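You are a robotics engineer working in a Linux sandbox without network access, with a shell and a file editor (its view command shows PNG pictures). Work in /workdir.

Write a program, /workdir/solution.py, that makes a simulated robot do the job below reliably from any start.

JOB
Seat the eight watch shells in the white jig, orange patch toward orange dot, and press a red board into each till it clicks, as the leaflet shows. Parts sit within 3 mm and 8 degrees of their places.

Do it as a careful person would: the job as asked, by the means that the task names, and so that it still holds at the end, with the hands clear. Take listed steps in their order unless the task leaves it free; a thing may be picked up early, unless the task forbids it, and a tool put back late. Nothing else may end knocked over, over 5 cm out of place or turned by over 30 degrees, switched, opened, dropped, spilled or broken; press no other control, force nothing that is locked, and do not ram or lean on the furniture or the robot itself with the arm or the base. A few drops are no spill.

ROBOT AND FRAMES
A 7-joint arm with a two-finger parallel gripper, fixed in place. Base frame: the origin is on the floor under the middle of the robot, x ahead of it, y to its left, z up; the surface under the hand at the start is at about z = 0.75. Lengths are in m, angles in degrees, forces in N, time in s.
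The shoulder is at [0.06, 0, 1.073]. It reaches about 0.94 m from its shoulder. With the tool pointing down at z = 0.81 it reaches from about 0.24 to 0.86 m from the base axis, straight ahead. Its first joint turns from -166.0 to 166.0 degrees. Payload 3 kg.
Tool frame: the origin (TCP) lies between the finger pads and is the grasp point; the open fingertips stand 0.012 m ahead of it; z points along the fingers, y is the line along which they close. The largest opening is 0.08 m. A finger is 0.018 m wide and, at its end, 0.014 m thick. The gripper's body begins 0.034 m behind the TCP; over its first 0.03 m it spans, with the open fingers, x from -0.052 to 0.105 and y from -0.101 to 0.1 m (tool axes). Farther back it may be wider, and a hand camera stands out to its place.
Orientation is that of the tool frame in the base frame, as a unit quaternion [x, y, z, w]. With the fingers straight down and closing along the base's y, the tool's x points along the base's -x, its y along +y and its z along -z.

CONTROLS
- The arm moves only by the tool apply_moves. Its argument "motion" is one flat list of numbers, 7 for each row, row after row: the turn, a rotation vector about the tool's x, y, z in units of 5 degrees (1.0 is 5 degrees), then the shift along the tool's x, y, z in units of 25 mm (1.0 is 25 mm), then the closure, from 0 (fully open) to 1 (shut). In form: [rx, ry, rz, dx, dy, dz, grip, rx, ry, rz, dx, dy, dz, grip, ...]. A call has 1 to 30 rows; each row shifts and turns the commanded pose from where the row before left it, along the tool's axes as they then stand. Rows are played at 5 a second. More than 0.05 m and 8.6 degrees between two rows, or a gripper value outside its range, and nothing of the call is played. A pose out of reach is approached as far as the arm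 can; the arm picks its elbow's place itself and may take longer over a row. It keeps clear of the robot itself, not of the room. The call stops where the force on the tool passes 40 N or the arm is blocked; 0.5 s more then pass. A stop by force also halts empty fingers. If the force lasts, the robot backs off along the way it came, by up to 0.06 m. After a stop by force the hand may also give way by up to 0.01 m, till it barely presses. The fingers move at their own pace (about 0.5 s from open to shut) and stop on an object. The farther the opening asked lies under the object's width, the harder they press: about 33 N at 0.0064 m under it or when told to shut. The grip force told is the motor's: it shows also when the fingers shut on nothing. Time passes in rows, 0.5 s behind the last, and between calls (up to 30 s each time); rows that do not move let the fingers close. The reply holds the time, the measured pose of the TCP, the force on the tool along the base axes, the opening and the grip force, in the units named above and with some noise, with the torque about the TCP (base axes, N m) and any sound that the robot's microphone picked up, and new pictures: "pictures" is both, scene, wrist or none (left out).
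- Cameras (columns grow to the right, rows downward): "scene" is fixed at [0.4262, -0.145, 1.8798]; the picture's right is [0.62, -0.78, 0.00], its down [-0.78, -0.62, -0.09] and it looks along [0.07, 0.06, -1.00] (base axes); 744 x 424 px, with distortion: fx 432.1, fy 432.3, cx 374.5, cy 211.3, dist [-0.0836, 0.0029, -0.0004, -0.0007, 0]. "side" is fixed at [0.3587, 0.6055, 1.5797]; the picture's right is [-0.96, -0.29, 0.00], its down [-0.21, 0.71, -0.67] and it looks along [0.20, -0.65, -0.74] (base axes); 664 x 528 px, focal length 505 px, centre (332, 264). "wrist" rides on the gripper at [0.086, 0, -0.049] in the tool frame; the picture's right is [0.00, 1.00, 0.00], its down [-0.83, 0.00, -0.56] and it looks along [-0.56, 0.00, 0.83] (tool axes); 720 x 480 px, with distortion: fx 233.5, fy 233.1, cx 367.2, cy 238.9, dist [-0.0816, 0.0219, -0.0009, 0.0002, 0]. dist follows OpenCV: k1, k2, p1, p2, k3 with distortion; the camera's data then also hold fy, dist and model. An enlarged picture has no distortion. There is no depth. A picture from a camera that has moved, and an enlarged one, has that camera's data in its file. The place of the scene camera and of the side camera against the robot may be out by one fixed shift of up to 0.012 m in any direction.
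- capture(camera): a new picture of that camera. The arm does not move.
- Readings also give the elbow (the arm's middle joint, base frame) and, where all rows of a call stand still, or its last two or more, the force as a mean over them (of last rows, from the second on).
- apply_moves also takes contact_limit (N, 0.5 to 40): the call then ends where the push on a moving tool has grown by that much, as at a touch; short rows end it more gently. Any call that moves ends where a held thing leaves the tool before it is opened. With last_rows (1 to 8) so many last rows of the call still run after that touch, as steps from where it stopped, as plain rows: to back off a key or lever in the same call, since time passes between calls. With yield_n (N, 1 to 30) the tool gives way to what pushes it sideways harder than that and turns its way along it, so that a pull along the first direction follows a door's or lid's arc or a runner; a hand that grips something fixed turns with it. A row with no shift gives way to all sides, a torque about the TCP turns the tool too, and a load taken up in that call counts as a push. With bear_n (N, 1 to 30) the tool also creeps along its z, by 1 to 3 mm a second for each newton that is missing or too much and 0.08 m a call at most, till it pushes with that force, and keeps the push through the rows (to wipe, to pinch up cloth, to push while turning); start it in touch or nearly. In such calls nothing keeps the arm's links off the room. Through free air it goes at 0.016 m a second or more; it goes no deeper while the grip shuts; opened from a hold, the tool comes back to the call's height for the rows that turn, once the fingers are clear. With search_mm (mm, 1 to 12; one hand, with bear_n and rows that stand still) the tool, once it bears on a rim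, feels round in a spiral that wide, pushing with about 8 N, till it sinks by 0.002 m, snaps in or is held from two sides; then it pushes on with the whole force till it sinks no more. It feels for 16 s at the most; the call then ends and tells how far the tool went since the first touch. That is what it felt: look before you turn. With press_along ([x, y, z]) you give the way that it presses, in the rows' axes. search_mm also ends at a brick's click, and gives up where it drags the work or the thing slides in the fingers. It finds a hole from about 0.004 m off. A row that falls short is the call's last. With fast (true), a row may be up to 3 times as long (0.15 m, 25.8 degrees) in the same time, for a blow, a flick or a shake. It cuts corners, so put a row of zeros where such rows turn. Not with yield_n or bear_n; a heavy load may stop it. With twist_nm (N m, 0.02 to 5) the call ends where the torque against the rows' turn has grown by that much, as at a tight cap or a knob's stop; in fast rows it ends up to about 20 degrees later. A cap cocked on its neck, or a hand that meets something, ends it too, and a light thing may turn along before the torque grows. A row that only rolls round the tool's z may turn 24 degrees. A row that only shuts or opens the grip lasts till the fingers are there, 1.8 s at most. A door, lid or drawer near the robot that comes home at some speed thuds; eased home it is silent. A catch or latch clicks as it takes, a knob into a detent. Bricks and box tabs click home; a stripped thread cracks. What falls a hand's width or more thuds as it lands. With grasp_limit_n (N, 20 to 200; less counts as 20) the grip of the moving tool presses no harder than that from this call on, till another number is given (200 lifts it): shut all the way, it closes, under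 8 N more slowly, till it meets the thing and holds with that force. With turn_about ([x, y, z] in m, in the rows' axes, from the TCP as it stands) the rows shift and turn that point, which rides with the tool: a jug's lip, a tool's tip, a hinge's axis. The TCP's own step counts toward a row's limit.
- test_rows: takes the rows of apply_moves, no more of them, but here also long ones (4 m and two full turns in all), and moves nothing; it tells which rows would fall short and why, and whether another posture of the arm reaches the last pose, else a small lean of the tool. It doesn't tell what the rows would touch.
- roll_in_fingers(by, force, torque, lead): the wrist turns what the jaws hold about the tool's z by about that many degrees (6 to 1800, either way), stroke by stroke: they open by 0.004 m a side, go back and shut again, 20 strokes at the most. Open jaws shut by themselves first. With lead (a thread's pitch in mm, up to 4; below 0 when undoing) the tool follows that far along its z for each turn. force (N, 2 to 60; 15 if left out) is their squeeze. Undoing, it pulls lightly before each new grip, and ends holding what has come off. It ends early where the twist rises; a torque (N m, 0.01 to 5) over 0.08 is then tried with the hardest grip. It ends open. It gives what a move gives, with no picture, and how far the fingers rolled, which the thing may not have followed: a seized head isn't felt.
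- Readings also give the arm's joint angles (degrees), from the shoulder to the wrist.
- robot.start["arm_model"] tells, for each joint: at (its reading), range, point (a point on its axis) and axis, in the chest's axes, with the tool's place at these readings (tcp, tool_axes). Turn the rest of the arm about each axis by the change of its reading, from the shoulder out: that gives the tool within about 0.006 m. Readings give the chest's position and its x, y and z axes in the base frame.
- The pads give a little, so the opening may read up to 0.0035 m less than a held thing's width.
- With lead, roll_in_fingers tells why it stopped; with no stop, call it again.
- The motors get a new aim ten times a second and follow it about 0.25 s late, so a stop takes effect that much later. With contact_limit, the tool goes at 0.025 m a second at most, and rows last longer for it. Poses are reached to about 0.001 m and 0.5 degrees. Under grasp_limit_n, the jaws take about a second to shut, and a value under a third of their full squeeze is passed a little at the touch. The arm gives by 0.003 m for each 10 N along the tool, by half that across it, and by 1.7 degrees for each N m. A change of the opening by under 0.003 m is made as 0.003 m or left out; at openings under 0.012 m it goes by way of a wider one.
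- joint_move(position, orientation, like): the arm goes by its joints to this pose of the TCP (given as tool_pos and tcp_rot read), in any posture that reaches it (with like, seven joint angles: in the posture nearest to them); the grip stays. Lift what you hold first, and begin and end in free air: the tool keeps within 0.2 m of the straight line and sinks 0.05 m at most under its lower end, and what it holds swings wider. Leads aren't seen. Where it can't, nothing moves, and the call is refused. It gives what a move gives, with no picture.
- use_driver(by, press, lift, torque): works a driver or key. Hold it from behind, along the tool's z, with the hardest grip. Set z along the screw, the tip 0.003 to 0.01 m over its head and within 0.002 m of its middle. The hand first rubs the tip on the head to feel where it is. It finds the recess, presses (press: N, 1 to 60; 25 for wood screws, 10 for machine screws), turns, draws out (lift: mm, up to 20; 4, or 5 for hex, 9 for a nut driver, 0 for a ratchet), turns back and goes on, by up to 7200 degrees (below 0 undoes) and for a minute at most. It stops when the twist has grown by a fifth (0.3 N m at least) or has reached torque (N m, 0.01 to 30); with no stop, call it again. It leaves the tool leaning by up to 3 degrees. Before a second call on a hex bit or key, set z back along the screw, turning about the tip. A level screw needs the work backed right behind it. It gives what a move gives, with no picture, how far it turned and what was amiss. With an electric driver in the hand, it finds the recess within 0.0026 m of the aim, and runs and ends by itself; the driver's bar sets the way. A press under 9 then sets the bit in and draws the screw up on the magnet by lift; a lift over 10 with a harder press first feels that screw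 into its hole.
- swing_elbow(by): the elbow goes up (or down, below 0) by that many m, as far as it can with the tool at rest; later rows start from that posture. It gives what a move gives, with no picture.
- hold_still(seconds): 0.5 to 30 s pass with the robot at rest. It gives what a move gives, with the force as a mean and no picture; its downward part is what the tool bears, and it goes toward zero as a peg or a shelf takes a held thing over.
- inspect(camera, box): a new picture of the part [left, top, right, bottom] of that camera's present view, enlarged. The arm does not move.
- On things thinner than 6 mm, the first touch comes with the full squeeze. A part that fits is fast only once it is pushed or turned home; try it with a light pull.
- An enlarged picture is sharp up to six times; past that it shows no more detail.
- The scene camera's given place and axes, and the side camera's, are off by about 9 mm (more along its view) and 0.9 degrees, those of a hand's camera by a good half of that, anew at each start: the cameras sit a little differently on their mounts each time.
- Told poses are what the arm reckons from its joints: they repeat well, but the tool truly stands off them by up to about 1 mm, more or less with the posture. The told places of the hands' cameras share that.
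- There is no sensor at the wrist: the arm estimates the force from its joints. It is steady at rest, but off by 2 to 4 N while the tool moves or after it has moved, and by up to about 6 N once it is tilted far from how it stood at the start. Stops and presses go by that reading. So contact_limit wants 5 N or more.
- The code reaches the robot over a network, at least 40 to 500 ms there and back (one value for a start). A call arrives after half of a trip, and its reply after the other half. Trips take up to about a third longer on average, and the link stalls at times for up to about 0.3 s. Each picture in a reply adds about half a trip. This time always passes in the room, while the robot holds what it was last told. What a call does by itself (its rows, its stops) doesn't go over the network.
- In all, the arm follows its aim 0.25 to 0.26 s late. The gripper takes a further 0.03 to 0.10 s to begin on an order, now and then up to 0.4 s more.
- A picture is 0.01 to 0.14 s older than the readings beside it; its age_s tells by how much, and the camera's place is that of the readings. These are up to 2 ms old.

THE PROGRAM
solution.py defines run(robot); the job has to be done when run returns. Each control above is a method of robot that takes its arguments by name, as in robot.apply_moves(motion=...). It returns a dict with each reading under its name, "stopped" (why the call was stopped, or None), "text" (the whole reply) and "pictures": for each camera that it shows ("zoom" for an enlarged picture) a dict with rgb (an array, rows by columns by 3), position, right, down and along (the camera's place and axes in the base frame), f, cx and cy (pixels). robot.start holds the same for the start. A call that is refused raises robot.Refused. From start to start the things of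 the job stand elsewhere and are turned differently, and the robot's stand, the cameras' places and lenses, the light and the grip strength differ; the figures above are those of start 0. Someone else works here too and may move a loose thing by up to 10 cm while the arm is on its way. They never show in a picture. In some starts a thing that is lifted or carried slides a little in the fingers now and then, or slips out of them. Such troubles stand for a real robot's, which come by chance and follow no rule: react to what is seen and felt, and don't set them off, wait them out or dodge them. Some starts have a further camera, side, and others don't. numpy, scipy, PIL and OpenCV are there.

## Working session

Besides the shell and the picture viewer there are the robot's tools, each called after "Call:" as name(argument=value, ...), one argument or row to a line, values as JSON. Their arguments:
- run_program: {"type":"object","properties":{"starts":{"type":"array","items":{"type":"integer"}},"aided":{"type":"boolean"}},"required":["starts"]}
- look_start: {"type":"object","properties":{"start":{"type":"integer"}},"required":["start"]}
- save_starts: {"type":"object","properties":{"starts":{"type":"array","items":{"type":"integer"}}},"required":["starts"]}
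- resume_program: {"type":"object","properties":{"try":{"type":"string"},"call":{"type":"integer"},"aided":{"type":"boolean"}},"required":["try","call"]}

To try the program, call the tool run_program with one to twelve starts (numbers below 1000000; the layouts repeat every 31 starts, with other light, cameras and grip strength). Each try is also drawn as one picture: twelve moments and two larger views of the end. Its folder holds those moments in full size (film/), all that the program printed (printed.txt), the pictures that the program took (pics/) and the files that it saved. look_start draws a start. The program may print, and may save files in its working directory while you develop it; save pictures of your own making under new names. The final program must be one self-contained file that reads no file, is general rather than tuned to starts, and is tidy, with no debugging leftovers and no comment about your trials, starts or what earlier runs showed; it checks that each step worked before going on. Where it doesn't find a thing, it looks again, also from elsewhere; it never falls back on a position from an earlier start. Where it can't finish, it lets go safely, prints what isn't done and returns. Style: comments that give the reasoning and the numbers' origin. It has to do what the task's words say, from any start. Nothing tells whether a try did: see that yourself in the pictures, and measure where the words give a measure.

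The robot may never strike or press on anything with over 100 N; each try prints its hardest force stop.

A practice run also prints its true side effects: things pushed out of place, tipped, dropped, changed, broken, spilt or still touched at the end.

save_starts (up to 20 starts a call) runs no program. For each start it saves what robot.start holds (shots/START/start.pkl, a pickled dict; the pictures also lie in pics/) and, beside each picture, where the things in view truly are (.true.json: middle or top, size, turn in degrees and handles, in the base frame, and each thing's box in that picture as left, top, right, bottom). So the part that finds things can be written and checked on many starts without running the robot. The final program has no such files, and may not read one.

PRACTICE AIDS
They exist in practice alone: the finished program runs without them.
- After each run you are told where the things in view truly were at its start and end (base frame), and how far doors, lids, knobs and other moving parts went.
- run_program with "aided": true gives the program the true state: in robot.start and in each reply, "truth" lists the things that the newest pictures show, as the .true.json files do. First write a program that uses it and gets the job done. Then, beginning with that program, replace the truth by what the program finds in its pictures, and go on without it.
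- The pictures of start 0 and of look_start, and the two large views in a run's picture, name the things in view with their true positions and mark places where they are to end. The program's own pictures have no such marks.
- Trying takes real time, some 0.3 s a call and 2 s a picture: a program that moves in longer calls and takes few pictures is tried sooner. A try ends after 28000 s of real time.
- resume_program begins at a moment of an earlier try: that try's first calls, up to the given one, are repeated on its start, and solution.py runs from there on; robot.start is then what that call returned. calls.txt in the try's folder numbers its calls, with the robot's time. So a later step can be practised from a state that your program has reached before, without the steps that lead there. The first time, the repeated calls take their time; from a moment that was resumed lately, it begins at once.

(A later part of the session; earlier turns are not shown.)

```bash
cd /workdir && cat src/b_arm.py && cat src/c_place.py
```

```text
# ---------------------------------------------------------------- the arm

SHOULDER = np.array([0.06, 0.0, 1.073])
DOWN = spin("y", 180)  # The fingers point down and the camera is on the side of -x.
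FULL_OPENING = 0.08
TIP = 0.012            # From the TCP to the fingertips.
GRIP_FORCE = 20        # The least there is.
TOUCH_FORCE = 9        # Well over the force reading's error of 4 N.


def ramp(values):
    return np.maximum(values, 0)


def wrapped(degrees):
    return (degrees + 180) % 360 - 180


def posture(tools):
    """With the elbow up: the reach to spare and about the wrist's three joint angles, the last
    one from the middle of its range. The lengths are those of robot.start["arm_model"]."""
    upper_arm, forearm_length, kink, offset, hand = 0.3266, 0.3928, np.radians(12.1), 0.088, 0.207
    x, y, z = (tools[..., :3, i] for i in range(3))
    knuckle = tools[..., :3, 3] - hand * z - SHOULDER
    aside = ahead = unit(np.cross(z, np.cross(UP, knuckle)))
    for _ in range(4):  # The forearm's line and the wrist's place depend on each other.
        wrist = knuckle - offset * aside
        span, out = norm(wrist, axis=-1), unit(wrist * (1, 1, 0))
        cosine = (span ** 2 + forearm_length ** 2 - upper_arm ** 2) / (2 * span * forearm_length)
        slope = (np.arcsin(wrist[..., 2] / span) - np.arccos(np.clip(cosine, -1, 1)) - kink)[..., None]
        forearm = out * np.cos(slope) + UP * np.sin(slope)
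        # A nearly straight wrist could roll any way; it is taken to stay as it usually is.
        aside = unit(forearm - dot(forearm, z)[..., None] * z
                     + ramp(0.3 - dot(forearm, ahead))[..., None] * ahead)
    twist = np.degrees(np.arctan2(dot(aside, y), -dot(aside, x)))
    return (upper_arm + forearm_length - span, angle(aside, ahead), 90 - angle(forearm, ahead),
            wrapped(twist + 45))


def strain(tools):
    """How awkward these poses are for the arm. It is infinite out of reach and near the joints'
    ends: a bend of -33 degrees and a twist of 164, which is less certain with a straight wrist."""
    spare, roll, bend, twist = posture(tools)
    twist = abs(twist) + 1.5 * ramp(20 - bend)
    cost = 1500 * ramp(0.025 - spare) + ramp(22 - bend) + 0.3 * ramp(roll - 45) + 2 * ramp(twist - 140)
    return np.where((spare > 0.002) & (bend > -20) & (roll < 100) & (twist < 161), cost, np.inf)


def lean_and_yaw(tool):
    """A tool's turn as a lean (rotation vector) that follows a turn about the vertical."""
    lean = unit(np.cross(-UP, tool[:3, 2])) * np.radians(angle(-UP, tool[:3, 2]))
    return lean, heading(-Rotation.from_rotvec(-lean).apply(tool[:3, 0]))


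def line(a, b, step, least=1):
    """Poses on the straight way from a to b, each within a row's limits of the one before."""
    (lean_a, yaw_a), (lean_b, yaw_b) = lean_and_yaw(a), lean_and_yaw(b)
    turn = wrapped(yaw_b - yaw_a)
    turning = abs(turn) + np.degrees(norm(lean_b - lean_a))
    count = int(np.ceil(max(least, apart(a, b)[0] / step, turning / 8)))
    parts = np.arange(1, count + 1) / count
    leans = Rotation.from_rotvec(lean_a + np.outer(parts, lean_b - lean_a)).as_matrix()
    places = a[:3, 3] + np.outer(parts, b[:3, 3] - a[:3, 3])
    return list(pose(leans, places) @ spin("z", yaw_a + parts * turn) @ DOWN)


def twist_evenly(route):
    """The route with the tool so turned that the last joint goes evenly from its first angle
    to its final one, and so never through the gap in its range."""
    twists = posture(route)[3]
    return route @ spin("z", np.linspace(twists[0], twists[-1], len(route)) - twists)


def finger_points(opening):
    """The fingers are 18 mm wide and 14 thick at the tips; behind the TCP they slant outward."""
    one = np.vstack([lattice(np.linspace(-9, 9, 7), np.linspace(0, 14 + 0.45 * ramp(-z), 6), [z])
                     for z in (12, 8, 4, 0, -6, -12, -20, -28)]) + (0, opening / 2, 0)
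    return np.vstack([one, one * (1, -1, 1)])


HAND_POINTS = np.vstack([
    lattice(np.linspace(-21, 21, 8), np.linspace(-102, 102, 35), [-32]),    # Underside, 2 mm spare.
    lattice((-27, 27), np.linspace(-104, 104, 27), [-44]),
    lattice((-34, 0, 34), np.linspace(-104, 104, 15), (-60, -100)),
    lattice([-54], np.linspace(-104, 104, 15), (-60, -100)),                # Cable.
    lattice(np.linspace(68, 107, 7), np.linspace(-17, 17, 6), (-34, -66)),  # Camera.
    lattice((-65, 0, 65), (-65, 0, 65), (-120, -200, -290))])               # Wrist.


class Arm:
    """Moves, grip and wrist camera, in poses of the base frame."""

    def __init__(self, robot):
        self.robot, self.reading = robot, robot.start
        self.aim = self.tool  # Rows go on from the commanded pose, so it is kept track of.
        self.closure = 1 - self.opening / FULL_OPENING
        self.clicked = False  # Whether a click has been heard since this was last cleared.
        self.first_picture = robot.start["pictures"]["wrist"]
        self.mount = inv(self.tool) @ View(self.first_picture).told
        self.correction = np.eye(4)

    @property
    def tool(self):
        return pose(Rotation.from_quat(self.reading["tcp_rot"]).as_matrix(), self.reading["tool_pos"])

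    @property
    def opening(self):
        return self.reading["gripper_width"]

    @property
    def holding(self):
        return self.closure == 1 and self.opening > 1.5 * MM

    def follow(self, poses, pressing=False, **options):
        """Play rows through these poses; tells whether they ran to their end."""
        for first in range(0, len(poses), 30):
            batch, motion = poses[first:first + 30], []
            for a, b in zip([self.aim] + batch, batch):
                step = inv(a) @ b
                motion += [*Rotation.from_matrix(step[:3, :3]).as_rotvec(degrees=True) / 5,
                           *step[:3, 3] / 0.025, np.clip(self.closure, 0, 1)]
            self.reading = self.robot.apply_moves(motion=[float(v) for v in motion], **options)
            self.clicked |= any(word in str(self.reading.get("heard")) for word in ("snap", "click"))
            self.aim = batch[-1]
            if self.reading["stopped"] or "out of reach" in self.reading["text"]:
                self.aim = self.tool
                return False
            if not pressing:
                # The tool scatters by 0.3 mm round its aim, so one reading only counts for a
                # half; a larger gap is no scatter.
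                gap = inv(self.aim) @ self.tool
                weight = 1 if norm(gap[:3, 3]) > 1.5 * MM else 1 / 2
                self.aim = self.aim @ nudge(
                    weight * np.r_[Rotation.from_matrix(gap[:3, :3]).as_rotvec(), gap[:3, 3]])
        return True

    def run_through(self, corners, step=0.035):
        """Go through free air from pose to pose. The still row at the end steadies pictures."""
        goal = corners[-1]
        for _ in range(3):
            rows = [row for a, b in zip([self.aim, *corners], corners) for row in line(a, b, step)]
            if not self.follow(rows + [goal]):
                raise Trouble(self.reading["stopped"] or "the way leads out of reach")
            distance, turn = apart(self.tool, goal)
            if distance < 1.5 * MM and turn < 1.5:
                return
            corners = [goal]
        raise Trouble("the arm doesn't get to its place")

    def move(self, goal, step=0.012):
        self.run_through([goal], step)

    def settle(self, goal):
        """Come down to a pose, anew until the tool's scatter sideways happens to be small."""
        for _ in range(5):
            self.run_through([shift(z=2.5 * MM) @ goal, goal], 4 * MM)
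            if norm((self.tool - goal)[:2, 3]) < 0.35 * MM:
                break

    def feel(self, goal, step=2 * MM, force=TOUCH_FORCE):
        """Go slowly until a touch; gives the way that was left."""
        self.follow(line(self.aim, goal, step), pressing=True, contact_limit=force)
        return apart(self.tool, goal)[0]

    def bear(self, touch, force):
        """Press down from the pose of first touch, until there is a click or that force."""
        self.move(shift(z=5 * MM) @ touch)
        idle = self.reading["ft_force"][2]
        for depth in np.arange(2, 20, 1.5) * MM:  # The arm gives by 1 mm for 2 to 4 N.
            free = self.follow(line(self.aim, shift(z=-depth) @ touch, 1.6 * MM), pressing=True)
            if self.clicked or not free or self.reading["ft_force"][2] - idle > force:
                break

    def ease(self, force, turn, length):
        """Push what is held with a steady force and turn it slowly, until it has gone that far
        or stays put. A wedged part only creeps, by 0.2 mm and 0.6 degrees a second."""
        start, shut, turned, trail = self.tool, self.opening, 0.0, []
        while self.holding and len(trail) < 150 and apart(self.tool, start)[0] < length:
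            if self.opening < shut + 0.6 * MM:  # A part that lags in its turn prises the jaws open.
                turned = min(turned + 1.5, norm(turn))
            lack = (force + self.reading["ft_force"]) / 4 * MM  # Arm and pads give 1 mm for 4 N.
            goal = pose(Rotation.from_rotvec(turned * unit(turn), degrees=True).as_matrix() @ start[:3, :3],
                        self.aim[:3, 3] + lack / max(1, norm(lack) / (2.5 * MM)))
            self.follow(line(self.aim, goal, MM, least=5), pressing=True)
            trail.append(np.r_[self.tool[:3, 3] / MM, turned])
            if len(trail) > 8 and norm(trail[-1] - trail[-9]) < 0.6:
                break
        self.follow(line(self.aim, self.tool, 2 * MM), pressing=True)

    def open(self, opening, force=GRIP_FORCE):
        self.closure = 1 - opening / FULL_OPENING
        self.follow([self.aim] * 3, pressing=True, grasp_limit_n=force)

    def route(self, goal):
        """The straight way from here to a pose, with poses enough for the last joint's turn."""
        twist = abs(posture(goal)[3] - posture(self.aim)[3])
        return np.array([self.aim] + line(self.aim, goal, 0.025, twist / 6))

    def raise_elbow(self):
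        """The arm leaves its elbow wherever a turn has put it, but `posture` counts on it up."""
        if abs(self.reading["joint angles"][2]) > 20:
            self.reading = self.robot.swing_elbow(by=0.3)
            self.aim = self.tool

    def unwind(self, goal):
        """Go by the joints to a pose near the start's height, in the usual posture."""
        like = [float(heading(goal[:3, 3] - SHOULDER)), -10, 0, 130, 0, 60, 0]
        self.reading = self.robot.joint_move(
            position=goal[:3, 3].tolist(), like=like,
            orientation=Rotation.from_matrix(goal[:3, :3]).as_quat().tolist())
        self.aim = self.tool

    def picture(self):
        return View(self.robot.capture(camera="wrist")["pictures"]["wrist"], self.correction)

    def close_up(self, point, radius):
        """An enlarged picture of what lies within `radius` of a point."""
        view = View(self.first_picture)
        view.pose = self.tool @ self.mount @ self.correction
        # Pictures are 3 by 2, and a box under 120 x 80 pixels gains no detail.
        half = np.clip(radius * view.scale(point), 40, view.size[1] / 2) * np.array([1.5, 1])
        middle = np.clip(view.project(point), half, view.size - half)
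        box = [int(v) for v in (*(middle - half), *(middle + half))]
        view = View(self.robot.inspect(camera="wrist", box=box)["pictures"]["zoom"], self.correction)
        for finger in np.split(finger_points(self.opening), 2):
            for piece in finger[finger[:, 2] >= 0], finger[finger[:, 2] <= 0]:
                outline = cv2.convexHull(view.project(carry(self.tool, piece)).astype(np.int32))
                cv2.fillConvexPoly(view.fingers, outline, 1)
        return view


# ---------------------------------------------------------------- the jig

# The jig's frame lies on its plate amid the nests; x points away from the dots, and y away
# from the robot. The nests are listed as they are filled: the far row first.
PLATE, NEST_FLOOR = 12 * MM, 4 * MM  # Heights over the table and over the plate.
NESTS = [shift(x * MM, y * MM, NEST_FLOOR) for y in (35, -35) for x in (-105, -35, 35, 105)]
DOTS = np.array([nest[:3, 3] - (29 * MM, 0, NEST_FLOOR) for nest in NESTS])
DOT_SIZE = 7 * MM


def spot_jig(view):
    """The rough pose of the jig in a picture, or None. Any two orange spots 70 mm apart are
    tried as neighbours in a row; the white plate and the dark round it settle which they are."""
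    masks = colours(view.rgb)
    spots = [view.on_plane([blob.mean(axis=0)], TABLE_Z + PLATE)[0]
             for blob in blobs(masks["orange"], 3)[:60]]
    plate = lattice(np.linspace(-142, 142, 20), (-75, -64, 0, 64), [0])
    beyond = lattice((-172, -160, 160, 172), (-70, -50, -30, 30, 50, 70), [0])
    best, least = None, 14  # Out of 18: eight dots, and ten for the plate.
    for a, b in permutations(spots, 2):
        if abs(norm(b - a) - 0.07) > 0.005:
            continue
        for first in DOTS:
            frame = shift(*a) @ spin("z", heading(b - a)) @ shift(*-first)
            gaps = norm(carry(frame, DOTS)[:, None] - spots, axis=2).min(axis=1)
            inner, outer = (sample(np.float32(masks["pale"]), view.project(carry(frame, points))[None])
                            for points in (plate, beyond))
            score = np.sum(ramp(1 - (gaps / 0.015) ** 2)) + 10 * (inner.mean() - outer.mean())
            if score > least:
                best, least = frame, score
    return best


def measure_dots(view, jig):
    """Each dot that is seen whole, as its number and the pixel of its middle."""
    grid = np.dstack(np.meshgrid(*[np.arange(-16, 16, 0.25) * MM] * 2, [0.0]))
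    eye, found = (inv(jig) @ view.pose)[:3, 3], []
    for number, place in enumerate(DOTS):
        points = carry(jig, place + grid)
        # Seen flatly from +x, a dot lies partly behind its nest.
        if eye[0] - place[0] > 0.6 * eye[2] or not view.shows(points).all():
            continue
        r, g, b = np.moveaxis(sample(view.rgb, view.project(points)), -1, 0)
        glow = np.where(g > b, r - b, 0)
        glow -= np.median(glow)
        for blob in blobs(glow > max(0.5 * glow.max(), 20), 200):
            patch = points[blob[:, 1], blob[:, 0]]
            short, long = 4 * np.sqrt(np.linalg.eigvalsh(np.cov(patch[:, :2].T)))
            if short > 0.9 * long and abs(long / DOT_SIZE - 1) < 0.15:
                found.append((number, view.project(patch.mean(axis=0))))
    return found


def dot_misses(view, jig, dots):
    """How far (mm, across the line of sight) measured dots lie from where they should."""
    places = carry(jig, DOTS)
    return np.ravel([(view.project(places[number]) - pixel) / view.scale(places[number]) / MM
                     for number, pixel in dots])


def calibrate(views, jig):
    """The camera's correction and the jig's pose that agree best with the dots in all views."""
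    sights = [(view, measure_dots(view, jig)) for view in views]

    def unpack(x):
        return (nudge(np.r_[np.radians(x[:3]), x[3:6] * MM]),
                jig @ shift(*x[6:9] * MM) @ spin("z", x[9]))

    def misses(x):
        correction, frame = unpack(x)
        for view in views:
            view.pose = view.told @ correction
        # The last term leans on the table's told height, which the views fix least well.
        return np.concatenate([dot_misses(view, frame, dots) for view, dots in sights]
                              + [x * 0.01, [(frame[2, 3] - PLATE - TABLE_Z) / MM]])

    fit = least_squares(misses, np.zeros(10), loss="soft_l1", f_scale=0.3)
    if sum(len(dots) >= 2 for _, dots in sights) < 4 or np.median(abs(fit.fun)) > 0.4:
        raise Trouble("the camera can't be calibrated on the dots")
    return unpack(fit.x)


SKIRT = BOARD.edges[BOARD.edges[:, 9] == OUTLINE, :3] * MM  # Points round a board's outline.


def inside_floors(points):
    """How far points in the jig's frame lie within the outline of a nest's floor. The floors
    are 45.6 x 39.6 mm, so the gaps between them are 1.2 mm narrower than a board."""
    x, y = abs(abs(abs(points[..., 0]) - 0.07) - 0.035), abs(abs(points[..., 1]) - 0.035)
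    return np.minimum(22.8 * MM - x, 19.8 * MM - y)


def ways_out(frame):
    """Ways to free a board that is wedged under a nest's floor, the likeliest first; none if
    it lies free. Each is a list of strokes: force, turn (rotation vector) and length."""
    skirt, motor = carry(frame, SKIRT), carry(frame, [BOARD.motor])[0]
    if not np.any((inside_floors(skirt) > -0.5 * MM) & (skirt[:, 2] < 2.5 * MM)):
        return []
    push, lift = 18, 10 * UP  # About what the pads hold without creeping.
    line_up = -wrapped(4 * heading(frame[:3, 0])) / 4
    lined_up, ways = levelled(frame) @ spin("z", line_up), []

    # Where there is room close by, it is pushed and turned into that.
    moves, turns = lattice(range(-8, 9), range(-8, 9), [0]), np.arange(-20, 21, 2)
    goals = (pose(place=moves)[:, None] @ levelled(frame) @ spin("z", turns)).reshape(-1, 4, 4)
    goals = goals[inside_floors(carry(goals, SKIRT)).max(axis=1) < -1.5 * MM]
    if len(goals):
        goal = goals[np.argmin(norm(carry(goals, SKIRT) - skirt, axis=(1, 2)))]
        move = (goal - levelled(frame))[:3] @ (*BOARD.grip_at, 1)
        turn = wrapped(heading(goal[:3, 0]) - heading(frame[:3, 0]))
        ways.append([(push * unit((goal - frame)[:3, 3]), turn * UP, norm(move) + 3 * MM)])

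    # In a gap it is lined up and pushed toward its lower side, so that the higher one comes
    # out. That side is tipped up, to 26 degrees for the guides' sake, and leads the way out.
    across = max(np.eye(3)[:2], key=lambda axis: sum(
        inside_floors(carry(lined_up, SKIRT) + side * axis).max() for side in (-5 * MM, 5 * MM)))
    low = across * np.copysign(1, across @ frame[:3, 2])
    ways.append([(push * low * (tilt(frame) < 5), line_up * UP, 0.02),
                 (lift, ramp(26 - tilt(frame)) * np.cross(UP, low), 0.02),
                 ((lift - push * low) / 2, 0 * UP, 0.006)])

    # A motor on a floor tilts the board by 5.7 degrees, unless its own edge is caught under
    # that floor. Then nothing helps but to slide the motor off, lengthwise.
    if inside_floors(motor) > -3 * MM and tilt(frame) < 4.6:
        moves = np.outer(np.arange(-60, 61) * MM, lined_up[:3, 0])
        move = min(moves[inside_floors(motor + moves) < -9 * MM], key=norm)
        ways.insert(0, [(push * unit(move), line_up * UP, norm(move))])
    return ways


# ---------------------------------------------------------------- the table

FINGER_ROW = 300  # The open fingers fill the wrist picture from here down.


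@dataclass(eq=False)
class Part:
    kind: Kind
    pose: np.ndarray
    nest: int = None  # Where it sits; None while it is loose.
    clicked: bool = False

    @property
    def place(self):
        return self.pose[:3, 3]

    @property
    def body(self):
        return carry(self.pose, self.kind.body)


class Terrain:
    """The heights of jig, tray, mat and leaflet, on a 1 mm grid in the jig's frame."""
    MIDDLE = np.array([800, 600])
    RESTS = lattice((-102, -34, 34, 102), (-47, 47), [12])  # The white blocks on the mat.

    def __init__(self, jig, views=()):
        self.jig, self.table = jig, jig[2, 3] - PLATE
        self.heights = np.full(2 * self.MIDDLE[::-1], self.table, np.float32)
        self.block(jig, 3, -5.5, 300, 160, 0)
        self.block(jig, 3, -5.5, 344, 24, -5)  # Tabs and bolts.
        for nest in NESTS:
            self.block(jig @ nest, 0, 0, 45, 39, 0)
            for x, y in product((-1, 1), repeat=2):  # Corner guides.
                self.block(jig @ nest, 18.2 * x, 18.2 * y, 8.5, 2.5, 3.5)
                self.block(jig @ nest, 21.2 * x, 15 * y, 2.5, 9, 3.5)
        self.blue, self.leaflet, feet = [], None, []
        for view in views:
            masks = colours(cv2.GaussianBlur(view.rgb, (0, 0), 0.7))
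            self.add_blue_things(view, masks)
            feet += self.pale_feet(view, masks)
        if feet:
            self.add_leaflet(feet)

    def cells(self, points):
        cells = np.round(carry(inv(self.jig), points)[..., :2] / MM).astype(np.int32) + self.MIDDLE
        return np.clip(cells, 0, 2 * self.MIDDLE - 1).astype(np.int32)

    def under(self, points, heights=None):
        cells = self.cells(points)
        return (self.heights if heights is None else heights)[cells[..., 1], cells[..., 0]]

    def block(self, frame, x, y, length, width, top):
        """Add a box, given in mm in a level frame."""
        corners = carry(frame, lattice((x - length / 2, x + length / 2),
                                       (y - width / 2, y + width / 2), [top]))[[0, 1, 3, 2]]
        layer = cv2.fillConvexPoly(np.zeros_like(self.heights), self.cells(corners), corners[0, 2])
        np.maximum(self.heights, layer, out=self.heights)

    def add_blue_things(self, view, masks):
        """Tray and mat are both 280 x 200 mm; the mat is told by its rests."""
        for blob in blobs(masks["blue"][:FINGER_ROW + 20], 3000):
            outline = cv2.convexHull(blob.astype(np.int32))[:, 0]
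            for top in (4, 25):  # The outline is the mat's top or the tray's rim.
                flat = view.on_plane(outline, self.table + top * MM)[:, :2]
                middle, sides, turn = cv2.minAreaRect(np.float32(flat))
                frame = shift(*middle, self.table) @ spin("z", turn + 90 * (sides[1] > sides[0]))
                rests = carry(frame, np.vstack([self.RESTS + (0, y * MM, 0) for y in (-16, 0, 16)]))
                is_mat = sample(np.float32(masks["pale"]), view.project(rests)[None]).mean() > 0.6
                if (is_mat != (top == 4) or np.any(abs(np.sort(sides) - (0.2, 0.28)) > 0.015)
                        or any(apart(frame, other)[0] < 0.15 for other in self.blue)):
                    continue
                self.blue.append(frame)
                self.block(frame, 0, 0, 280, 200, 4)
                if is_mat:
                    for x, y, z in self.RESTS / MM:
                        self.block(frame, x, y, 14, 44, z)
                else:
                    for side in (-1, 1):
                        self.block(frame, 133 * side, 0, 16, 202, 25)
                        self.block(frame, 0, 93 * side, 282, 16, 25)

    def pale_feet(self, view, masks):
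        """The front corners of each wide, pale thing behind the jig."""
        pixels = np.argwhere(masks["pale"][:FINGER_ROW])[:, ::-1]
        local = carry(inv(self.jig), view.on_plane(pixels, self.table))
        behind = np.zeros(masks["pale"].shape, bool)
        # The jig ends 76 mm behind its middle, the table 400 behind and 600 beside it.
        behind[pixels[:, 1], pixels[:, 0]] = (abs(local[:, 1] - 0.22) < 0.125) & (abs(local[:, 0]) < 0.5)
        things = [view.on_plane(blob, self.table) for blob in blobs(behind, 1000)]
        return [[points[np.argmax(points @ self.jig[:3, :3] @ (side, -2, 0))] for side in (-1, 1)]
                for points in things]

    def add_leaflet(self, feet):
        """The leaflet's foot is 420 mm long, and it rises by 265 mm over 146. A battery beside it
        can make it seem longer, so the foot that is nearest that length is taken."""
        errors = [abs(norm(right - left) / MM - 420) for left, right in feet]
        if min(errors) < 60:
            left, right = feet[np.argmin(errors)]
            frame = shift(*(left + right) / 2) @ spin("z", heading(right - left))
            for y in range(0, 160, 4):
                self.block(frame, 0, y, 430 + min(errors), 4, min(8 + y * 265 / 146, 270))
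            self.leaflet = carry(frame, np.vstack([lattice((-215, 215), [0], [0]),
                                                   lattice((215, -215), [146], [265])]))

    def with_parts(self, parts):
        heights = self.heights.copy()
        brush = lattice((-1, 0, 1), (-1, 0, 1), [0])
        for part in parts:
            points = (part.body[:, None] + brush).reshape(-1, 3)
            cells = self.cells(points)
            np.maximum.at(heights, (cells[:, 1], cells[:, 0]), points[:, 2])
        return heights

    def table_mask(self, view):
        """Where a picture shows the table and what lies on it, less the leaflet and its drawings."""
        mask = np.zeros(view.rgb.shape[:2], np.float32)
        table = blobs(colours(view.rgb)["table"][:FINGER_ROW], 3000)
        if table:
            cv2.fillConvexPoly(mask, cv2.convexHull(np.vstack(table).astype(np.int32)), 1)
        if self.leaflet is not None:
            rim = np.linspace(self.leaflet, np.roll(self.leaflet, -1, axis=0), 12, axis=1)
            cv2.fillPoly(mask, [view.project(rim.reshape(-1, 3)).astype(np.int32)], 0)
        return mask

    def sightings(self, view):
        """What might be parts, as kind and place. They are sought in a top view with 2 mm cells:
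        a board is a red patch, a shell a grey one with a dark wall about 17 mm from its middle."""
        across = (np.arange(-half, half, 2) * MM for half in self.MIDDLE)
        grid = carry(self.jig, np.dstack(np.meshgrid(*across, [6 * MM - PLATE])))
        pixels = view.project(grid)
        allowed = ((sample(self.table_mask(view), pixels) > 0.5) & view.shows(grid)
                   & (angle(view.pose[:3, 3] - grid, UP) < 52))
        top = sample(cv2.GaussianBlur(view.rgb, (0, 0), 0.6), pixels)
        masks, brightness = colours(top), top.max(axis=2)
        dark = brightness < 0.7 * cv2.morphologyEx(brightness, cv2.MORPH_CLOSE, np.ones((11, 11)))
        ring = np.float32(abs(norm(np.indices((25, 25)) - 12, axis=0) - 8.5) < 0.5)
        wall = cv2.filter2D(cv2.dilate(np.float32(dark), np.ones((3, 3))), -1, ring / ring.sum())
        red, grey = (cv2.GaussianBlur(np.float32(masks[name]), (0, 0), size)
                     for name, size in (("red", 5), ("pale", 3)))
        found = []
        # The limits lie midway between what parts score (over 0.3 and 0.6) and other things.
        for kind, score, least in ((BOARD, red, 0.17), (SHELL, grey * wall ** 2, 0.45)):
            for column, row in peaks(score * allowed, 15, least, 16):
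                point = grid[row, column]
                # What lies on the jig seems farther off than it is.
                raised = view.on_plane([pixels[row, column]], point[2] + PLATE + NEST_FLOOR)[0]
                on_jig = np.all(abs(carry(inv(self.jig), [raised])[0, :2]) < (0.145, 0.075))
                found.append((kind, raised if on_jig else point))
        return found

    def crowding(self, points, heights):
        """A cost for how little room these points have sideways; infinite where they touch.
        Heights are known to about 1.5 mm, so that much is let pass."""
        near = points[points[:, 2] < self.table + 0.28]
        ring = carry(spin("z", np.arange(0, 360, 45)), [(MM, 0, 0)])
        for room, cost in ((0, np.inf), (1, 110), (2, 45), (3, 15), (4.5, 5), (7, 2)):
            if np.any(self.under(near + room * ring, heights) > near[:, 2] + 1.5 * MM):
                return cost
        return 0


# ---------------------------------------------------------------- grips

@dataclass(eq=False)
class Grip:
    tool: np.ndarray  # In the part's frame.
    held: np.ndarray  # The part in the tool's frame, once the jaws have squared it up.
    opening: float
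    width: float
    cost: float


def make_grip(kind, square, width, pitch, roll, twist):
    """The grip that is turned so from the square one, or None if the fingers can't take it.
    A pitch (above 0 it lifts the camera) keeps the pads flat on the part; a roll or twist is
    for parts that can't be taken otherwise, and turns them as the jaws shut."""
    back = spin("y", pitch) @ shift(z=-kind.grip_depth)
    tool, squared = square @ spin("z", twist) @ spin("x", roll) @ back, square @ back
    lowest = kind.grip_at[2] + kind.grip_depth - TIP
    rise = shift(z=ramp(lowest - carry(squared, finger_points(width))[:, 2].min()))
    tool, squared = rise @ tool, rise @ squared
    x, y, z = carry(inv(tool), kind.handle).T
    between = (abs(x) < 9 * MM) & (z < TIP - MM)
    if not between.any():
        return None
    bite = TIP - z[between].min()
    opening = 2 * (abs(y[(abs(x) < 10 * MM) & (z < TIP + MM)]).max() + kind.play)
    x, y, z = carry(inv(tool), kind.body).T
    struck = (abs(x) < 10 * MM) & (abs(abs(y) - opening / 2 - 7 * MM) < 8 * MM) & (z < TIP)
    if bite < 4.5 * MM or struck.any() or carry(squared, HAND_POINTS)[:, 2].min() < 3 * MM:
        return None
    cost = (0.4 * abs(pitch - kind.pitch) + 1.2 * ramp(pitch - 26) + 2.5 * ramp(-pitch)
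            + 2.5 * abs(roll) + 1.5 * abs(twist) + 20 * (roll != 0 or twist != 0))
    return Grip(tool, inv(squared), opening, width, cost)


def all_grips(kind):
    grips = []
    for (axis, width, cost), side in product(kind.grips, (1, -1)):
        y = side * np.array(axis, float)
        z = unit(y[2] * y - UP)
        square = pose(np.column_stack([np.cross(y, z), y, z]), kind.grip_at)
        for turns in product(range(-18, 52, 6), (-16, -8, 0, 8, 16), (-24, -12, 0, 12, 24)):
            grip = make_grip(kind, square, width, *turns)
            if grip:
                grip.cost += cost + kind.side_cost * (square[1, 0] > 0)
                grips.append(grip)
    return grips


def cheapest(costs, further_cost):
    """The index with the least sum of both costs, and that sum. The further cost is slow to
    reckon, so it is asked for only while it can matter."""
    best, least = None, np.inf
    for index in np.argsort(costs):
        if costs[index] >= least:
            break
        total = costs[index] + further_cost(index)
        if total < least:
            best, least = index, total
    return best, least
```

```bash
cd /workdir && sed -n 1,420p src/d_job.py
```

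```text
# ---------------------------------------------------------------- the job

HOVER = 55 * MM   # From this far back the camera sees a part whole, past the fingertips.
LET_GO = 11 * MM  # Opened by this, the fingers clear a nest's floor, 7.6 mm wider than a shell.


def hand_points(opening, kind=None, held=None):
    """Points on the hand and on what it holds, in the tool's frame."""
    load = [carry(held, kind.body)] if kind else []
    return np.vstack([HAND_POINTS, finger_points(opening)] + load)


class Job:
    def __init__(self, robot):
        self.robot, self.arm = robot, Arm(robot)
        self.grips = {kind: all_grips(kind) for kind in (SHELL, BOARD)}
        self.jig = self.terrain = None
        self.home = self.arm.tool
        self.parts = []           # All that are known, but for the one in the hand.
        self.load = None          # The part in the hand, posed in the tool's frame.
        self.failed_grips = []    # Tool poses that were tried in vain.
        self.stuck = []           # Places of parts that can't be got loose.
        self.surveys = 0
        self.surveyed = False     # Whether the loose parts lie where they were last seen.

    # ------------------------------------------------------------ getting about

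    def hand(self):
        load = (self.load.kind, self.load.pose) if self.load else ()
        return hand_points(self.arm.opening, *load)

    def heights(self, without=None):
        return self.terrain.with_parts([part for part in self.parts if part is not without])

    def travel(self, goal):
        """Go up, across and down to a pose. The way is kept low, so that a part that slips
        falls only a few cm, but over anything loose, which may have been moved."""
        arm, points = self.arm, self.hand()
        heights = cv2.dilate(np.maximum(self.heights(), self.terrain.table + 0.04), np.ones((21, 21)))
        straight = arm.route(goal)
        swell, routes = np.sin(np.linspace(0, np.pi, len(straight)))[:, None], []
        sideways = unit(np.cross(UP, straight[:, :3, 3] - SHOULDER))
        # A bow gets round the leaflet or the robot's base; a lean keeps the wrist bent in a turn.
        for bow, lean in product((0, -0.06, 0.06, -0.14, 0.14), (0, 20)):
            turns = Rotation.from_rotvec(lean * swell * sideways, degrees=True).as_matrix()
            route = twist_evenly(pose(turns @ straight[:, :3, :3],
                                      straight[:, :3, 3] + bow * swell * self.jig[:3, 1]))
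            swept = carry(route, points)
            lifts = (self.terrain.under(swept, heights) - swept[..., 2]).max(axis=1) + 0.008
            route[:, 2, 3] = np.maximum(route[:, 2, 3], (route[:, 2, 3] + lifts).max())
            cost = (300 * abs(bow) + 0.2 * lean + 600 * ramp(lifts.max())
                    + np.minimum(strain(route), 2000).mean())
            routes.append((cost, list(route)))
        route = min(routes, key=lambda entry: entry[0])[1]
        arm.run_through([route[0], *route, route[-1], goal])  # Doubled, corners aren't cut.
        arm.raise_elbow()

    def rise(self, by=0.045):
        self.arm.move(shift(z=by) @ self.arm.tool)

    # ------------------------------------------------------------ looking

    def find_jig(self):
        """Find the jig, first toward the table's middle as the scene camera shows it, and
        calibrate the wrist camera on it."""
        arm = self.arm
        scene = View(self.robot.capture(camera="scene")["pictures"]["scene"])
        table = blobs(colours(scene.rgb)["table"], 3000)
        middle = np.median(scene.on_plane(np.vstack(table)[::20], TABLE_Z), axis=0) if table \
            else arm.tool[:3, 3]
        for turn, reach in ((0, 0.53), (0, 0.44), (25, 0.5), (-25, 0.5), (50, 0.5), (-50, 0.5)):
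            goal = (shift(*SHOULDER[:2]) @ spin("z", heading(middle - SHOULDER) + turn)
                    @ shift(reach, 0, TABLE_Z + 0.24) @ DOWN)
            arm.run_through(twist_evenly(arm.route(goal)))
            jig = spot_jig(arm.picture())
            if jig is not None:
                break
        else:
            raise Trouble("the jig isn't to be seen")
        self.jig, self.terrain = jig, Terrain(jig)
        # Turns about the vertical show the camera's sideways error, leans its error in height.
        views = []
        for yaw, pitch, roll, height in ((90, 0, 18, 0.11), (90, 0, -18, 0.11), (180, 25, 0, 0.13),
                                         (170, 0, 0, 0.13), (90, 0, 0, 0.11), (10, 25, 0, 0.13),
                                         (0, 0, 0, 0.07)):
            self.travel(jig @ shift(z=height) @ spin("z", yaw) @ DOWN @ spin("y", pitch) @ spin("x", roll))
            views.append(arm.picture())
        arm.correction, self.jig = calibrate(views, jig)
        self.terrain = Terrain(self.jig)
        self.home = self.jig @ shift(0, -0.1, 0.3) @ spin("z", 90) @ DOWN

    def look_at(self, kind, point, tries=2):
        """The pose of a part of this kind near a point, from close by, or None. Glare or a
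        battery may hide it, so each further try is from another side."""
        tools = np.concatenate([shift(*point) @ spin("z", np.arange(0, 360, 15)) @ DOWN @ shift(x, 0, -z)
                                for x, z in ((0, 0.12), (0.07, 0.13), (0.15, 0.2))])
        heights, points = self.heights(), self.hand()
        costs = (strain(tools) + 300 * norm(tools[:, :3, 3] - point, axis=1)
                 + 0.05 * angle(tools[:, :3, 0], self.arm.tool[:3, 0]))
        fits = [(FAIR_FIT, None)]
        for _ in range(tries):
            index, _ = cheapest(
                costs, lambda i: 20 * self.terrain.crowding(carry(tools[i], points), heights))
            if index is None:
                break
            self.travel(tools[index])
            fits.append(search(self.arm.close_up(point, 0.04), kind, point, 0.025))
            if fits[-1][0] > GOOD_FIT:
                break
            costs += 100 * (angle(tools[:, :3, 0], tools[index, :3, 0]) < 80)
        return best_fit(fits)[1]

    def survey(self):
        """Map the table from above, and look closely at all that may be a loose part."""
        self.arm.open(FULL_OPENING)
        # The fingers pass over the leaflet's top. Each survey is from somewhat other places.
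        aside, back = ((0, 0.1), (0.05, 0.15), (-0.05, 0.06))[self.surveys % 3]
        self.surveys += 1
        views = []
        for x in (0, -0.3, 0.3):
            self.travel(self.jig @ shift(x + aside, -back, 0.36) @ spin("z", 90) @ DOWN)
            views.append(self.arm.picture())
        self.terrain = Terrain(self.jig, views)
        self.parts = [part for part in self.parts if part.nest is not None]
        # Of several sightings of one thing, that from the nearest camera is kept.
        sightings = sorted(((norm(point - view.pose[:3, 3]), kind, point) for view in views
                            for kind, point in self.terrain.sightings(view)), key=lambda s: s[0])
        waiting = []
        for _, kind, point in sightings:
            if not any(kind is other and norm(point - place) < 0.022 for other, place in waiting):
                waiting.append((kind, point))
        while waiting:
            # Boards come first, since their dark pieces may have been taken for shells.
            waiting.sort(key=lambda s: (s[0] is SHELL, norm(s[1] - self.arm.tool[:3, 3])))
            kind, point = waiting.pop(0)
            known = any(norm(part.body - point, axis=1).min() < 0.01 if kind is SHELL
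                        else part.kind is BOARD and norm((part.place - point)[:2]) < 0.018
                        for part in self.parts)
            if not known and sum(part.kind is kind for part in self.parts) < len(NESTS):
                self.note(kind, self.look_at(kind, point))
        self.surveyed = True

    def note(self, kind, frame):
        """Enter a part that was seen at this pose, if any; gives its entry."""
        if frame is None:
            return None
        part = next((part for part in self.parts
                     if part.kind is kind and apart(part.pose, frame)[0] < 0.01), None)
        if part is None:
            part = Part(kind, frame)
            self.parts.append(part)
        if not part.clicked:  # Lifting a board that has clicked would take its shell along.
            part.pose = frame
            part.nest = next((nest for nest in range(len(NESTS)) if self.sits(kind, frame, nest)), None)
        return part

    def sits(self, kind, frame, nest):
        """Whether a part at this pose is down in that nest. The limits are its play there and
        the error of measuring; on a guide or a rim it would be 3.5 mm higher or tilted."""
        local = inv(self.jig @ NESTS[nest] @ shift(z=kind.seat_z)) @ frame
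        return (norm(local[:2, 3]) < 2.5 * MM and abs(local[2, 3]) < 1.8 * MM
                and tilt(local) < 3.5 and abs(heading(local[:3, 0])) < 7)

    def seated(self, kind, nest):
        return next((part for part in self.parts if part.kind is kind and part.nest == nest), None)

    def look_again(self, kind, guess, within=0.012):
        """The pose of a part that is in view from where the hand is, or None."""
        return locate(self.arm.close_up(guess[:3, 3], 0.02 + within), kind, guess, within)

    def look_for(self, kind, guess):
        """The same, but going to look from other sides if need be."""
        frame = self.look_again(kind, guess)
        return self.look_at(kind, guess[:3, 3], tries=3) if frame is None else frame

    def confirm(self, part):
        """Measure a loose part anew; somebody may have moved it."""
        frame = self.look_for(part.kind, part.pose)
        if frame is None or apart(frame, part.pose)[0] > 6 * MM:
            raise Trouble(f"the {part.kind.name} is no longer where it was")
        part.pose = frame

    def check_load(self):
        """Measure how the part lies in the fingers; tells whether it was seen."""
        if not self.arm.holding:
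            raise Trouble(f"the {self.load.kind.name} slipped out of the fingers")
        frame = self.look_again(self.load.kind, self.arm.tool @ self.load.pose, 0.015)
        if frame is not None:
            self.load.pose = inv(self.arm.tool) @ frame
        return frame is not None

    # ------------------------------------------------------------ taking and putting down

    def failures_near(self, tools):
        """A cost for how often about these tool poses have been tried in vain."""
        return 35 * sum((norm(tools[:, :3, 3] - failed[:3, 3], axis=1) < 0.012)
                        & (norm(tools[:, :3, :3] - failed[:3, :3], axis=(1, 2)) < 0.4)
                        for failed in self.failed_grips)

    def best_grip(self, part, move=(0, 0, 0)):
        """The best grip on a part as it lies, or as it would after a move, and its cost."""
        grips, heights = self.grips[part.kind], self.heights(without=part)
        tools = shift(*move) @ part.pose @ np.array([grip.tool for grip in grips])
        costs = (np.array([grip.cost for grip in grips]) + 0.2 * (180 - tilt(tools))
                 + 0.05 * angle(tools[:, :3, 0], self.arm.tool[:3, 0]) + self.failures_near(tools)
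                 + np.maximum(strain(tools), strain(tools @ shift(z=-HOVER))))
        way_in = pose(place=np.outer((0, -0.006, -0.012, -HOVER), UP))
        index, cost = cheapest(costs, lambda i: self.terrain.crowding(
            carry(tools[i] @ way_in, hand_points(grips[i].opening)).reshape(-1, 3), heights))
        # Lifting it would throw over a part that leans on it, so that one should go first.
        for other in self.parts:
            if other is not part and norm(other.place - part.place) < 0.07:
                gaps = other.body[:, None] - part.body
                over = gaps[norm(gaps[..., :2], axis=2) < 3 * MM, 2]
                cost += 300 * (len(over) > 0 and over.mean() > 0)
        return (None if index is None else grips[index]), cost

    def close_in(self, tool, kind):
        """Come to a pose at a part along the fingers, feeling the last 20 mm of the way."""
        distance, turn = apart(self.arm.tool, tool @ shift(z=-HOVER))
        if distance > 6 * MM or turn > 4:
            self.travel(tool @ shift(z=-HOVER))
        self.arm.move(tool @ shift(z=-0.02))
        if self.arm.feel(tool) > 3 * MM:
            raise Trouble(f"the hand touched something on its way to the {kind.name}")

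    def grasp(self, part):
        """Look at a part once more from just above it, and shut the fingers on it."""
        arm, (grip, _) = self.arm, self.best_grip(part)
        for _ in range(3):
            if grip is None:
                break
            arm.open(grip.opening)
            self.failed_grips.append(part.pose @ grip.tool)  # Struck off again if it works.
            self.travel(part.pose @ grip.tool @ shift(z=-HOVER))
            self.failed_grips.pop()
            self.confirm(part)
            grip, _ = self.best_grip(part)
            if grip and apart(arm.tool, part.pose @ grip.tool)[1] < 15:
                break
        if grip is None:
            raise Trouble(f"no grip reaches the {part.kind.name} at {part.place.round(2)}")
        tool = part.pose @ grip.tool
        self.failed_grips.append(tool)
        if abs(arm.opening - grip.opening) > MM:
            arm.open(grip.opening)
        self.close_in(tool, part.kind)
        arm.open(0)
        if not arm.holding or abs(arm.opening - grip.width) > 3 * MM:
            arm.open(grip.opening)
            raise Trouble(f"the fingers didn't get hold of the {part.kind.name}")
        self.failed_grips.pop()
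        self.parts.remove(part)
        self.load = Part(part.kind, grip.held)

    def best_slide(self, board):
        """The straight move over the table after which a board is easiest to take, or None."""
        terrain, heights = self.terrain, self.heights(without=board)
        spots = carry(self.jig, lattice(range(-480, 481, 15), range(-270, 301, 15), [0]))
        # It may come down from the mat, but not from the jig.
        spots = spots[abs(terrain.under(spots) - terrain.under(board.place[None])) < 5 * MM]
        moves = (spots - board.place) * (1, 1, 0)
        moves = moves[norm(moves, axis=1) < 0.2]
        costs = [500 * norm(move) + terrain.crowding(
            np.linspace(board.body, board.body + move, 21)[2:].reshape(-1, 3), heights) for move in moves]
        index, _ = cheapest(costs, lambda i: self.best_grip(board, moves[i])[1])
        return None if index is None else moves[index]

    def slide(self, board):
        """Draw a board that no grip reaches along under the shut fingertips; gives its entry.
        An edge of the tips is enough for that, so the hand may lean any way and reaches farther."""
        arm, terrain, move = self.arm, self.terrain, self.best_slide(board)
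        if move is None:
            return board
        touches = carry(board.pose, [*lattice((-9, -2, 6), (-7, 0, 7), [BOARD_TOP / MM]),
                                     BOARD.motor + (0, 5 * MM, 1.5 * MM)])
        edges = np.concatenate([shift(*touch) @ spin("z", np.arange(0, 360, 10)) @ DOWN @ spin("y", pitch)
                                for touch in touches for pitch in range(12, 49, 6)])
        tools = edges @ shift(9 * MM, 0, -TIP)
        way = pose(place=np.linspace(0, move, 11) - 3 * MM * UP)  # Pressing takes them that low.
        points, with_board, without = hand_points(0), self.heights(), self.heights(without=board)
        # The tips creep ahead of the board by some 5 mm, so they should start at its rear.
        costs = (6000 * (edges[:, :3, 3] - board.place) @ unit(move) + self.failures_near(tools)
                 + strain(way[0] @ tools) + strain(way[-1] @ tools))
        index, _ = cheapest(costs, lambda i: terrain.crowding(carry(tools[i], points), with_board) / 2
                            + terrain.crowding(carry(way @ tools[i], points).reshape(-1, 3), without))
        if index is None:
            return board
        tool = tools[index]
        self.failed_grips.append(tool)  # That only counts if the board stays here.
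        arm.open(0)
        self.travel(tool @ shift(z=-HOVER))
        self.confirm(board)
        self.close_in(shift(z=3 * MM) @ tool, BOARD)
        arm.bear(tool, 7)  # With less, the tool's scatter would lift the tips now and then.
        arm.follow(line(arm.aim, way[-1] @ arm.aim, 4 * MM), pressing=True)
        self.rise(0.03)
        self.parts.remove(board)
        for share in (1, 0.6, 0.2):  # It may have stayed behind.
            frame = self.look_at(BOARD, board.place + share * move)
            if frame is not None:
                return self.note(BOARD, frame)
        raise Trouble("the board isn't where it was slid to")

    def pick(self, parts):
        """Take the easiest of these parts and lift it. A board that is wedged between the nests
        is eased out, with a new look and a new grip after each try."""
        arm, futile = self.arm, 0
        part = min(parts, key=lambda part: self.best_grip(part)[1])
        misses = sum(apart(failed, part.pose)[0] < 0.045 for failed in self.failed_grips)
        # At 300 a grip is rolled, twisted, cramped and at the end of the reach, all at once.
        if part.kind is BOARD and self.best_grip(part)[1] + 100 * misses > 300:
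            part = self.slide(part)
        for _ in range(8):
            self.grasp(part)
            ways = ways_out(inv(self.jig) @ part.pose) if part.kind is BOARD else []
            if ways:
                arm.open(0, force=200)
                for force, turn, length in ways[futile % len(ways)]:
                    arm.ease(self.jig[:3, :3] @ force, self.jig[:3, :3] @ turn, length)
            if arm.feel(shift(z=0.012) @ arm.tool, force=14) < 3 * MM and arm.holding:
                return self.rise(0.021)
            before, part = part.body, self.leave()
            futile += norm(part.body - before, axis=1).max() < 2 * MM
            if futile > 3:
                break
        self.stuck.append(part.place)
        raise Trouble(f"the {part.kind.name} at {part.place.round(2)} is stuck")

    def release(self):
        """Let go and draw back; gives the pose that the part should have."""
        frame = self.arm.tool @ self.load.pose
        self.arm.open(self.arm.opening + LET_GO)
        self.load = None
        self.arm.move(self.arm.tool @ shift(z=-0.015), step=4 * MM)
        self.arm.move(self.arm.aim @ shift(z=0.015 - HOVER))
        return frame

    def leave(self):
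        """Let go of the part and see how it lies; gives its entry."""
        kind = self.load.kind
        part = self.note(kind, self.look_for(kind, self.release()))
        if part is None:
            raise Trouble(f"the {kind.name} isn't where it was let go")
        return part

    def set_aside(self):
        """Put the part in the hand on a free spot of the table, where it is easy to take."""
        kind, terrain, heights = self.load.kind, self.terrain, self.heights()
        free = cv2.distanceTransform(np.uint8(heights < terrain.table + MM), cv2.DIST_L2, 5) * MM
        # The table reaches 350 mm in front of the jig and 550 to its sides.
        spots = carry(self.jig, lattice(range(-420, 421, 20), range(-280, 101, 20), [-PLATE / MM]))
        spots = spots[terrain.under(spots, free) > 0.052]
        frames = (pose(self.jig[:3, :3], spots)[:, None] @ spin("z", np.arange(0, 360, 45))).reshape(-1, 4, 4)
        tools, next_tools = frames @ inv(self.load.pose), frames @ shift(*kind.grip_at) @ DOWN
        costs = strain(tools) + 3 * strain(next_tools) + 0.02 * angle(frames[:, :3, 0], self.jig[:3, 0])
        costs += 40 * sum(norm(frames[:, :3, 3] - end[:3, 3], axis=1) for end in (self.jig, self.arm.tool))
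        points, next_points = self.hand(), hand_points(0.04) - (0, 0, kind.grip_depth)
        index, _ = cheapest(costs, lambda i: 5 * terrain.crowding(
            np.vstack([carry(tools[i], points), carry(next_tools[i], next_points)]) + 4 * MM * UP, heights))
        if index is None:
            raise Trouble(f"there is no spot to put the {kind.name} down")
        self.travel(shift(z=0.03) @ tools[index])
        self.check_load()
        self.arm.move(shift(z=0.012) @ frames[index] @ inv(self.load.pose))
        self.arm.feel(frames[index] @ inv(self.load.pose), MM)
        return self.leave()

    # ------------------------------------------------------------ assembling

    def fits_as_held(self, nest, slack=0):
        """Whether the part can go in as it is held: the hand about upright and clear of
        everything, its fingers in the gaps of the nest, its camera high enough to see in."""
        kind = self.load.kind
        tool = NESTS[nest] @ shift(z=kind.seat_z) @ inv(self.load.pose)
        return (abs(angle(tool[:3, 1], np.array(kind.grips[0][0])) - 90) > 78 - slack
                and tilt(tool) > 150 - slack and angle(tool[:3, 0], UP) < 98 + slack
                and np.isfinite(strain(self.jig @ tool) + self.terrain.crowding(
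                    carry(self.jig @ tool, hand_points(self.arm.opening + LET_GO)), self.heights())))

    def find_seat(self, kind, nest):
        """Where the part has to go, measured in the posture that will put it there: the arm's
        errors of up to 1 mm change with its posture, and the fits have no more play than that."""
        seat = self.jig @ NESTS[nest]
        # Up and back, so that the part in the hand doesn't hide its seat.
        tool = seat @ inv(self.load.pose)
        self.travel(pose(place=0.055 * UP - 0.022 * unit(tool[:3, 0] * (1, 1, 0))) @ tool)
        if kind is SHELL:
            view = self.arm.picture()
            floor = sample(view.rgb, view.project(carry(seat, lattice(range(-16, 13, 2), range(-14, 15, 2), [0])))[None])
            if np.mean(colours(floor)["pale"] & (floor[..., 1] > 0.5 * floor[..., 1].max())) < 0.9:
                raise Trouble("something lies in the nest")
            dots = [(n, pixel) for n, pixel in measure_dots(view, self.jig)
                    if norm(DOTS[n] - DOTS[nest]) < 0.11]
            # The pull toward no shift is a dot's error, 0.15 mm, over the arm's, 0.6 mm.
            fit = least_squares(lambda x: np.r_[dot_misses(view, shift(*x * MM) @ self.jig, dots), x / 4],
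                                np.zeros(3))
            return shift(*fit.x * MM) @ seat
        shell = self.seated(SHELL, nest)
        frame = self.look_again(SHELL, shell.pose, 0.008)
        if frame is None or not self.sits(SHELL, frame, nest):
            shell.nest = None
            raise Trouble("the shell isn't free in its nest")
        return levelled(frame) @ shift(z=CATCHES)

    def put_in(self, nest):
        """Lower the part in the hand into its nest and let go of it there."""
        arm, kind = self.arm, self.load.kind
        arm.clicked = False  # A light catch may already click as the board is set down.
        for _ in range(5):
            seat = self.find_seat(kind, nest)
            arm.move(shift(z=0.013) @ seat @ inv(self.load.pose))
            if not (self.check_load() and self.fits_as_held(nest, slack=6)):
                break
            # Rims and guides stand 4 mm over the seat. Each row scatters anew, so the part is
            # lined up just above them and goes down in one; on a rim that makes 13 N at most.
            goal = seat @ inv(self.load.pose)
            arm.settle(shift(z=5.7 * MM) @ goal)
```

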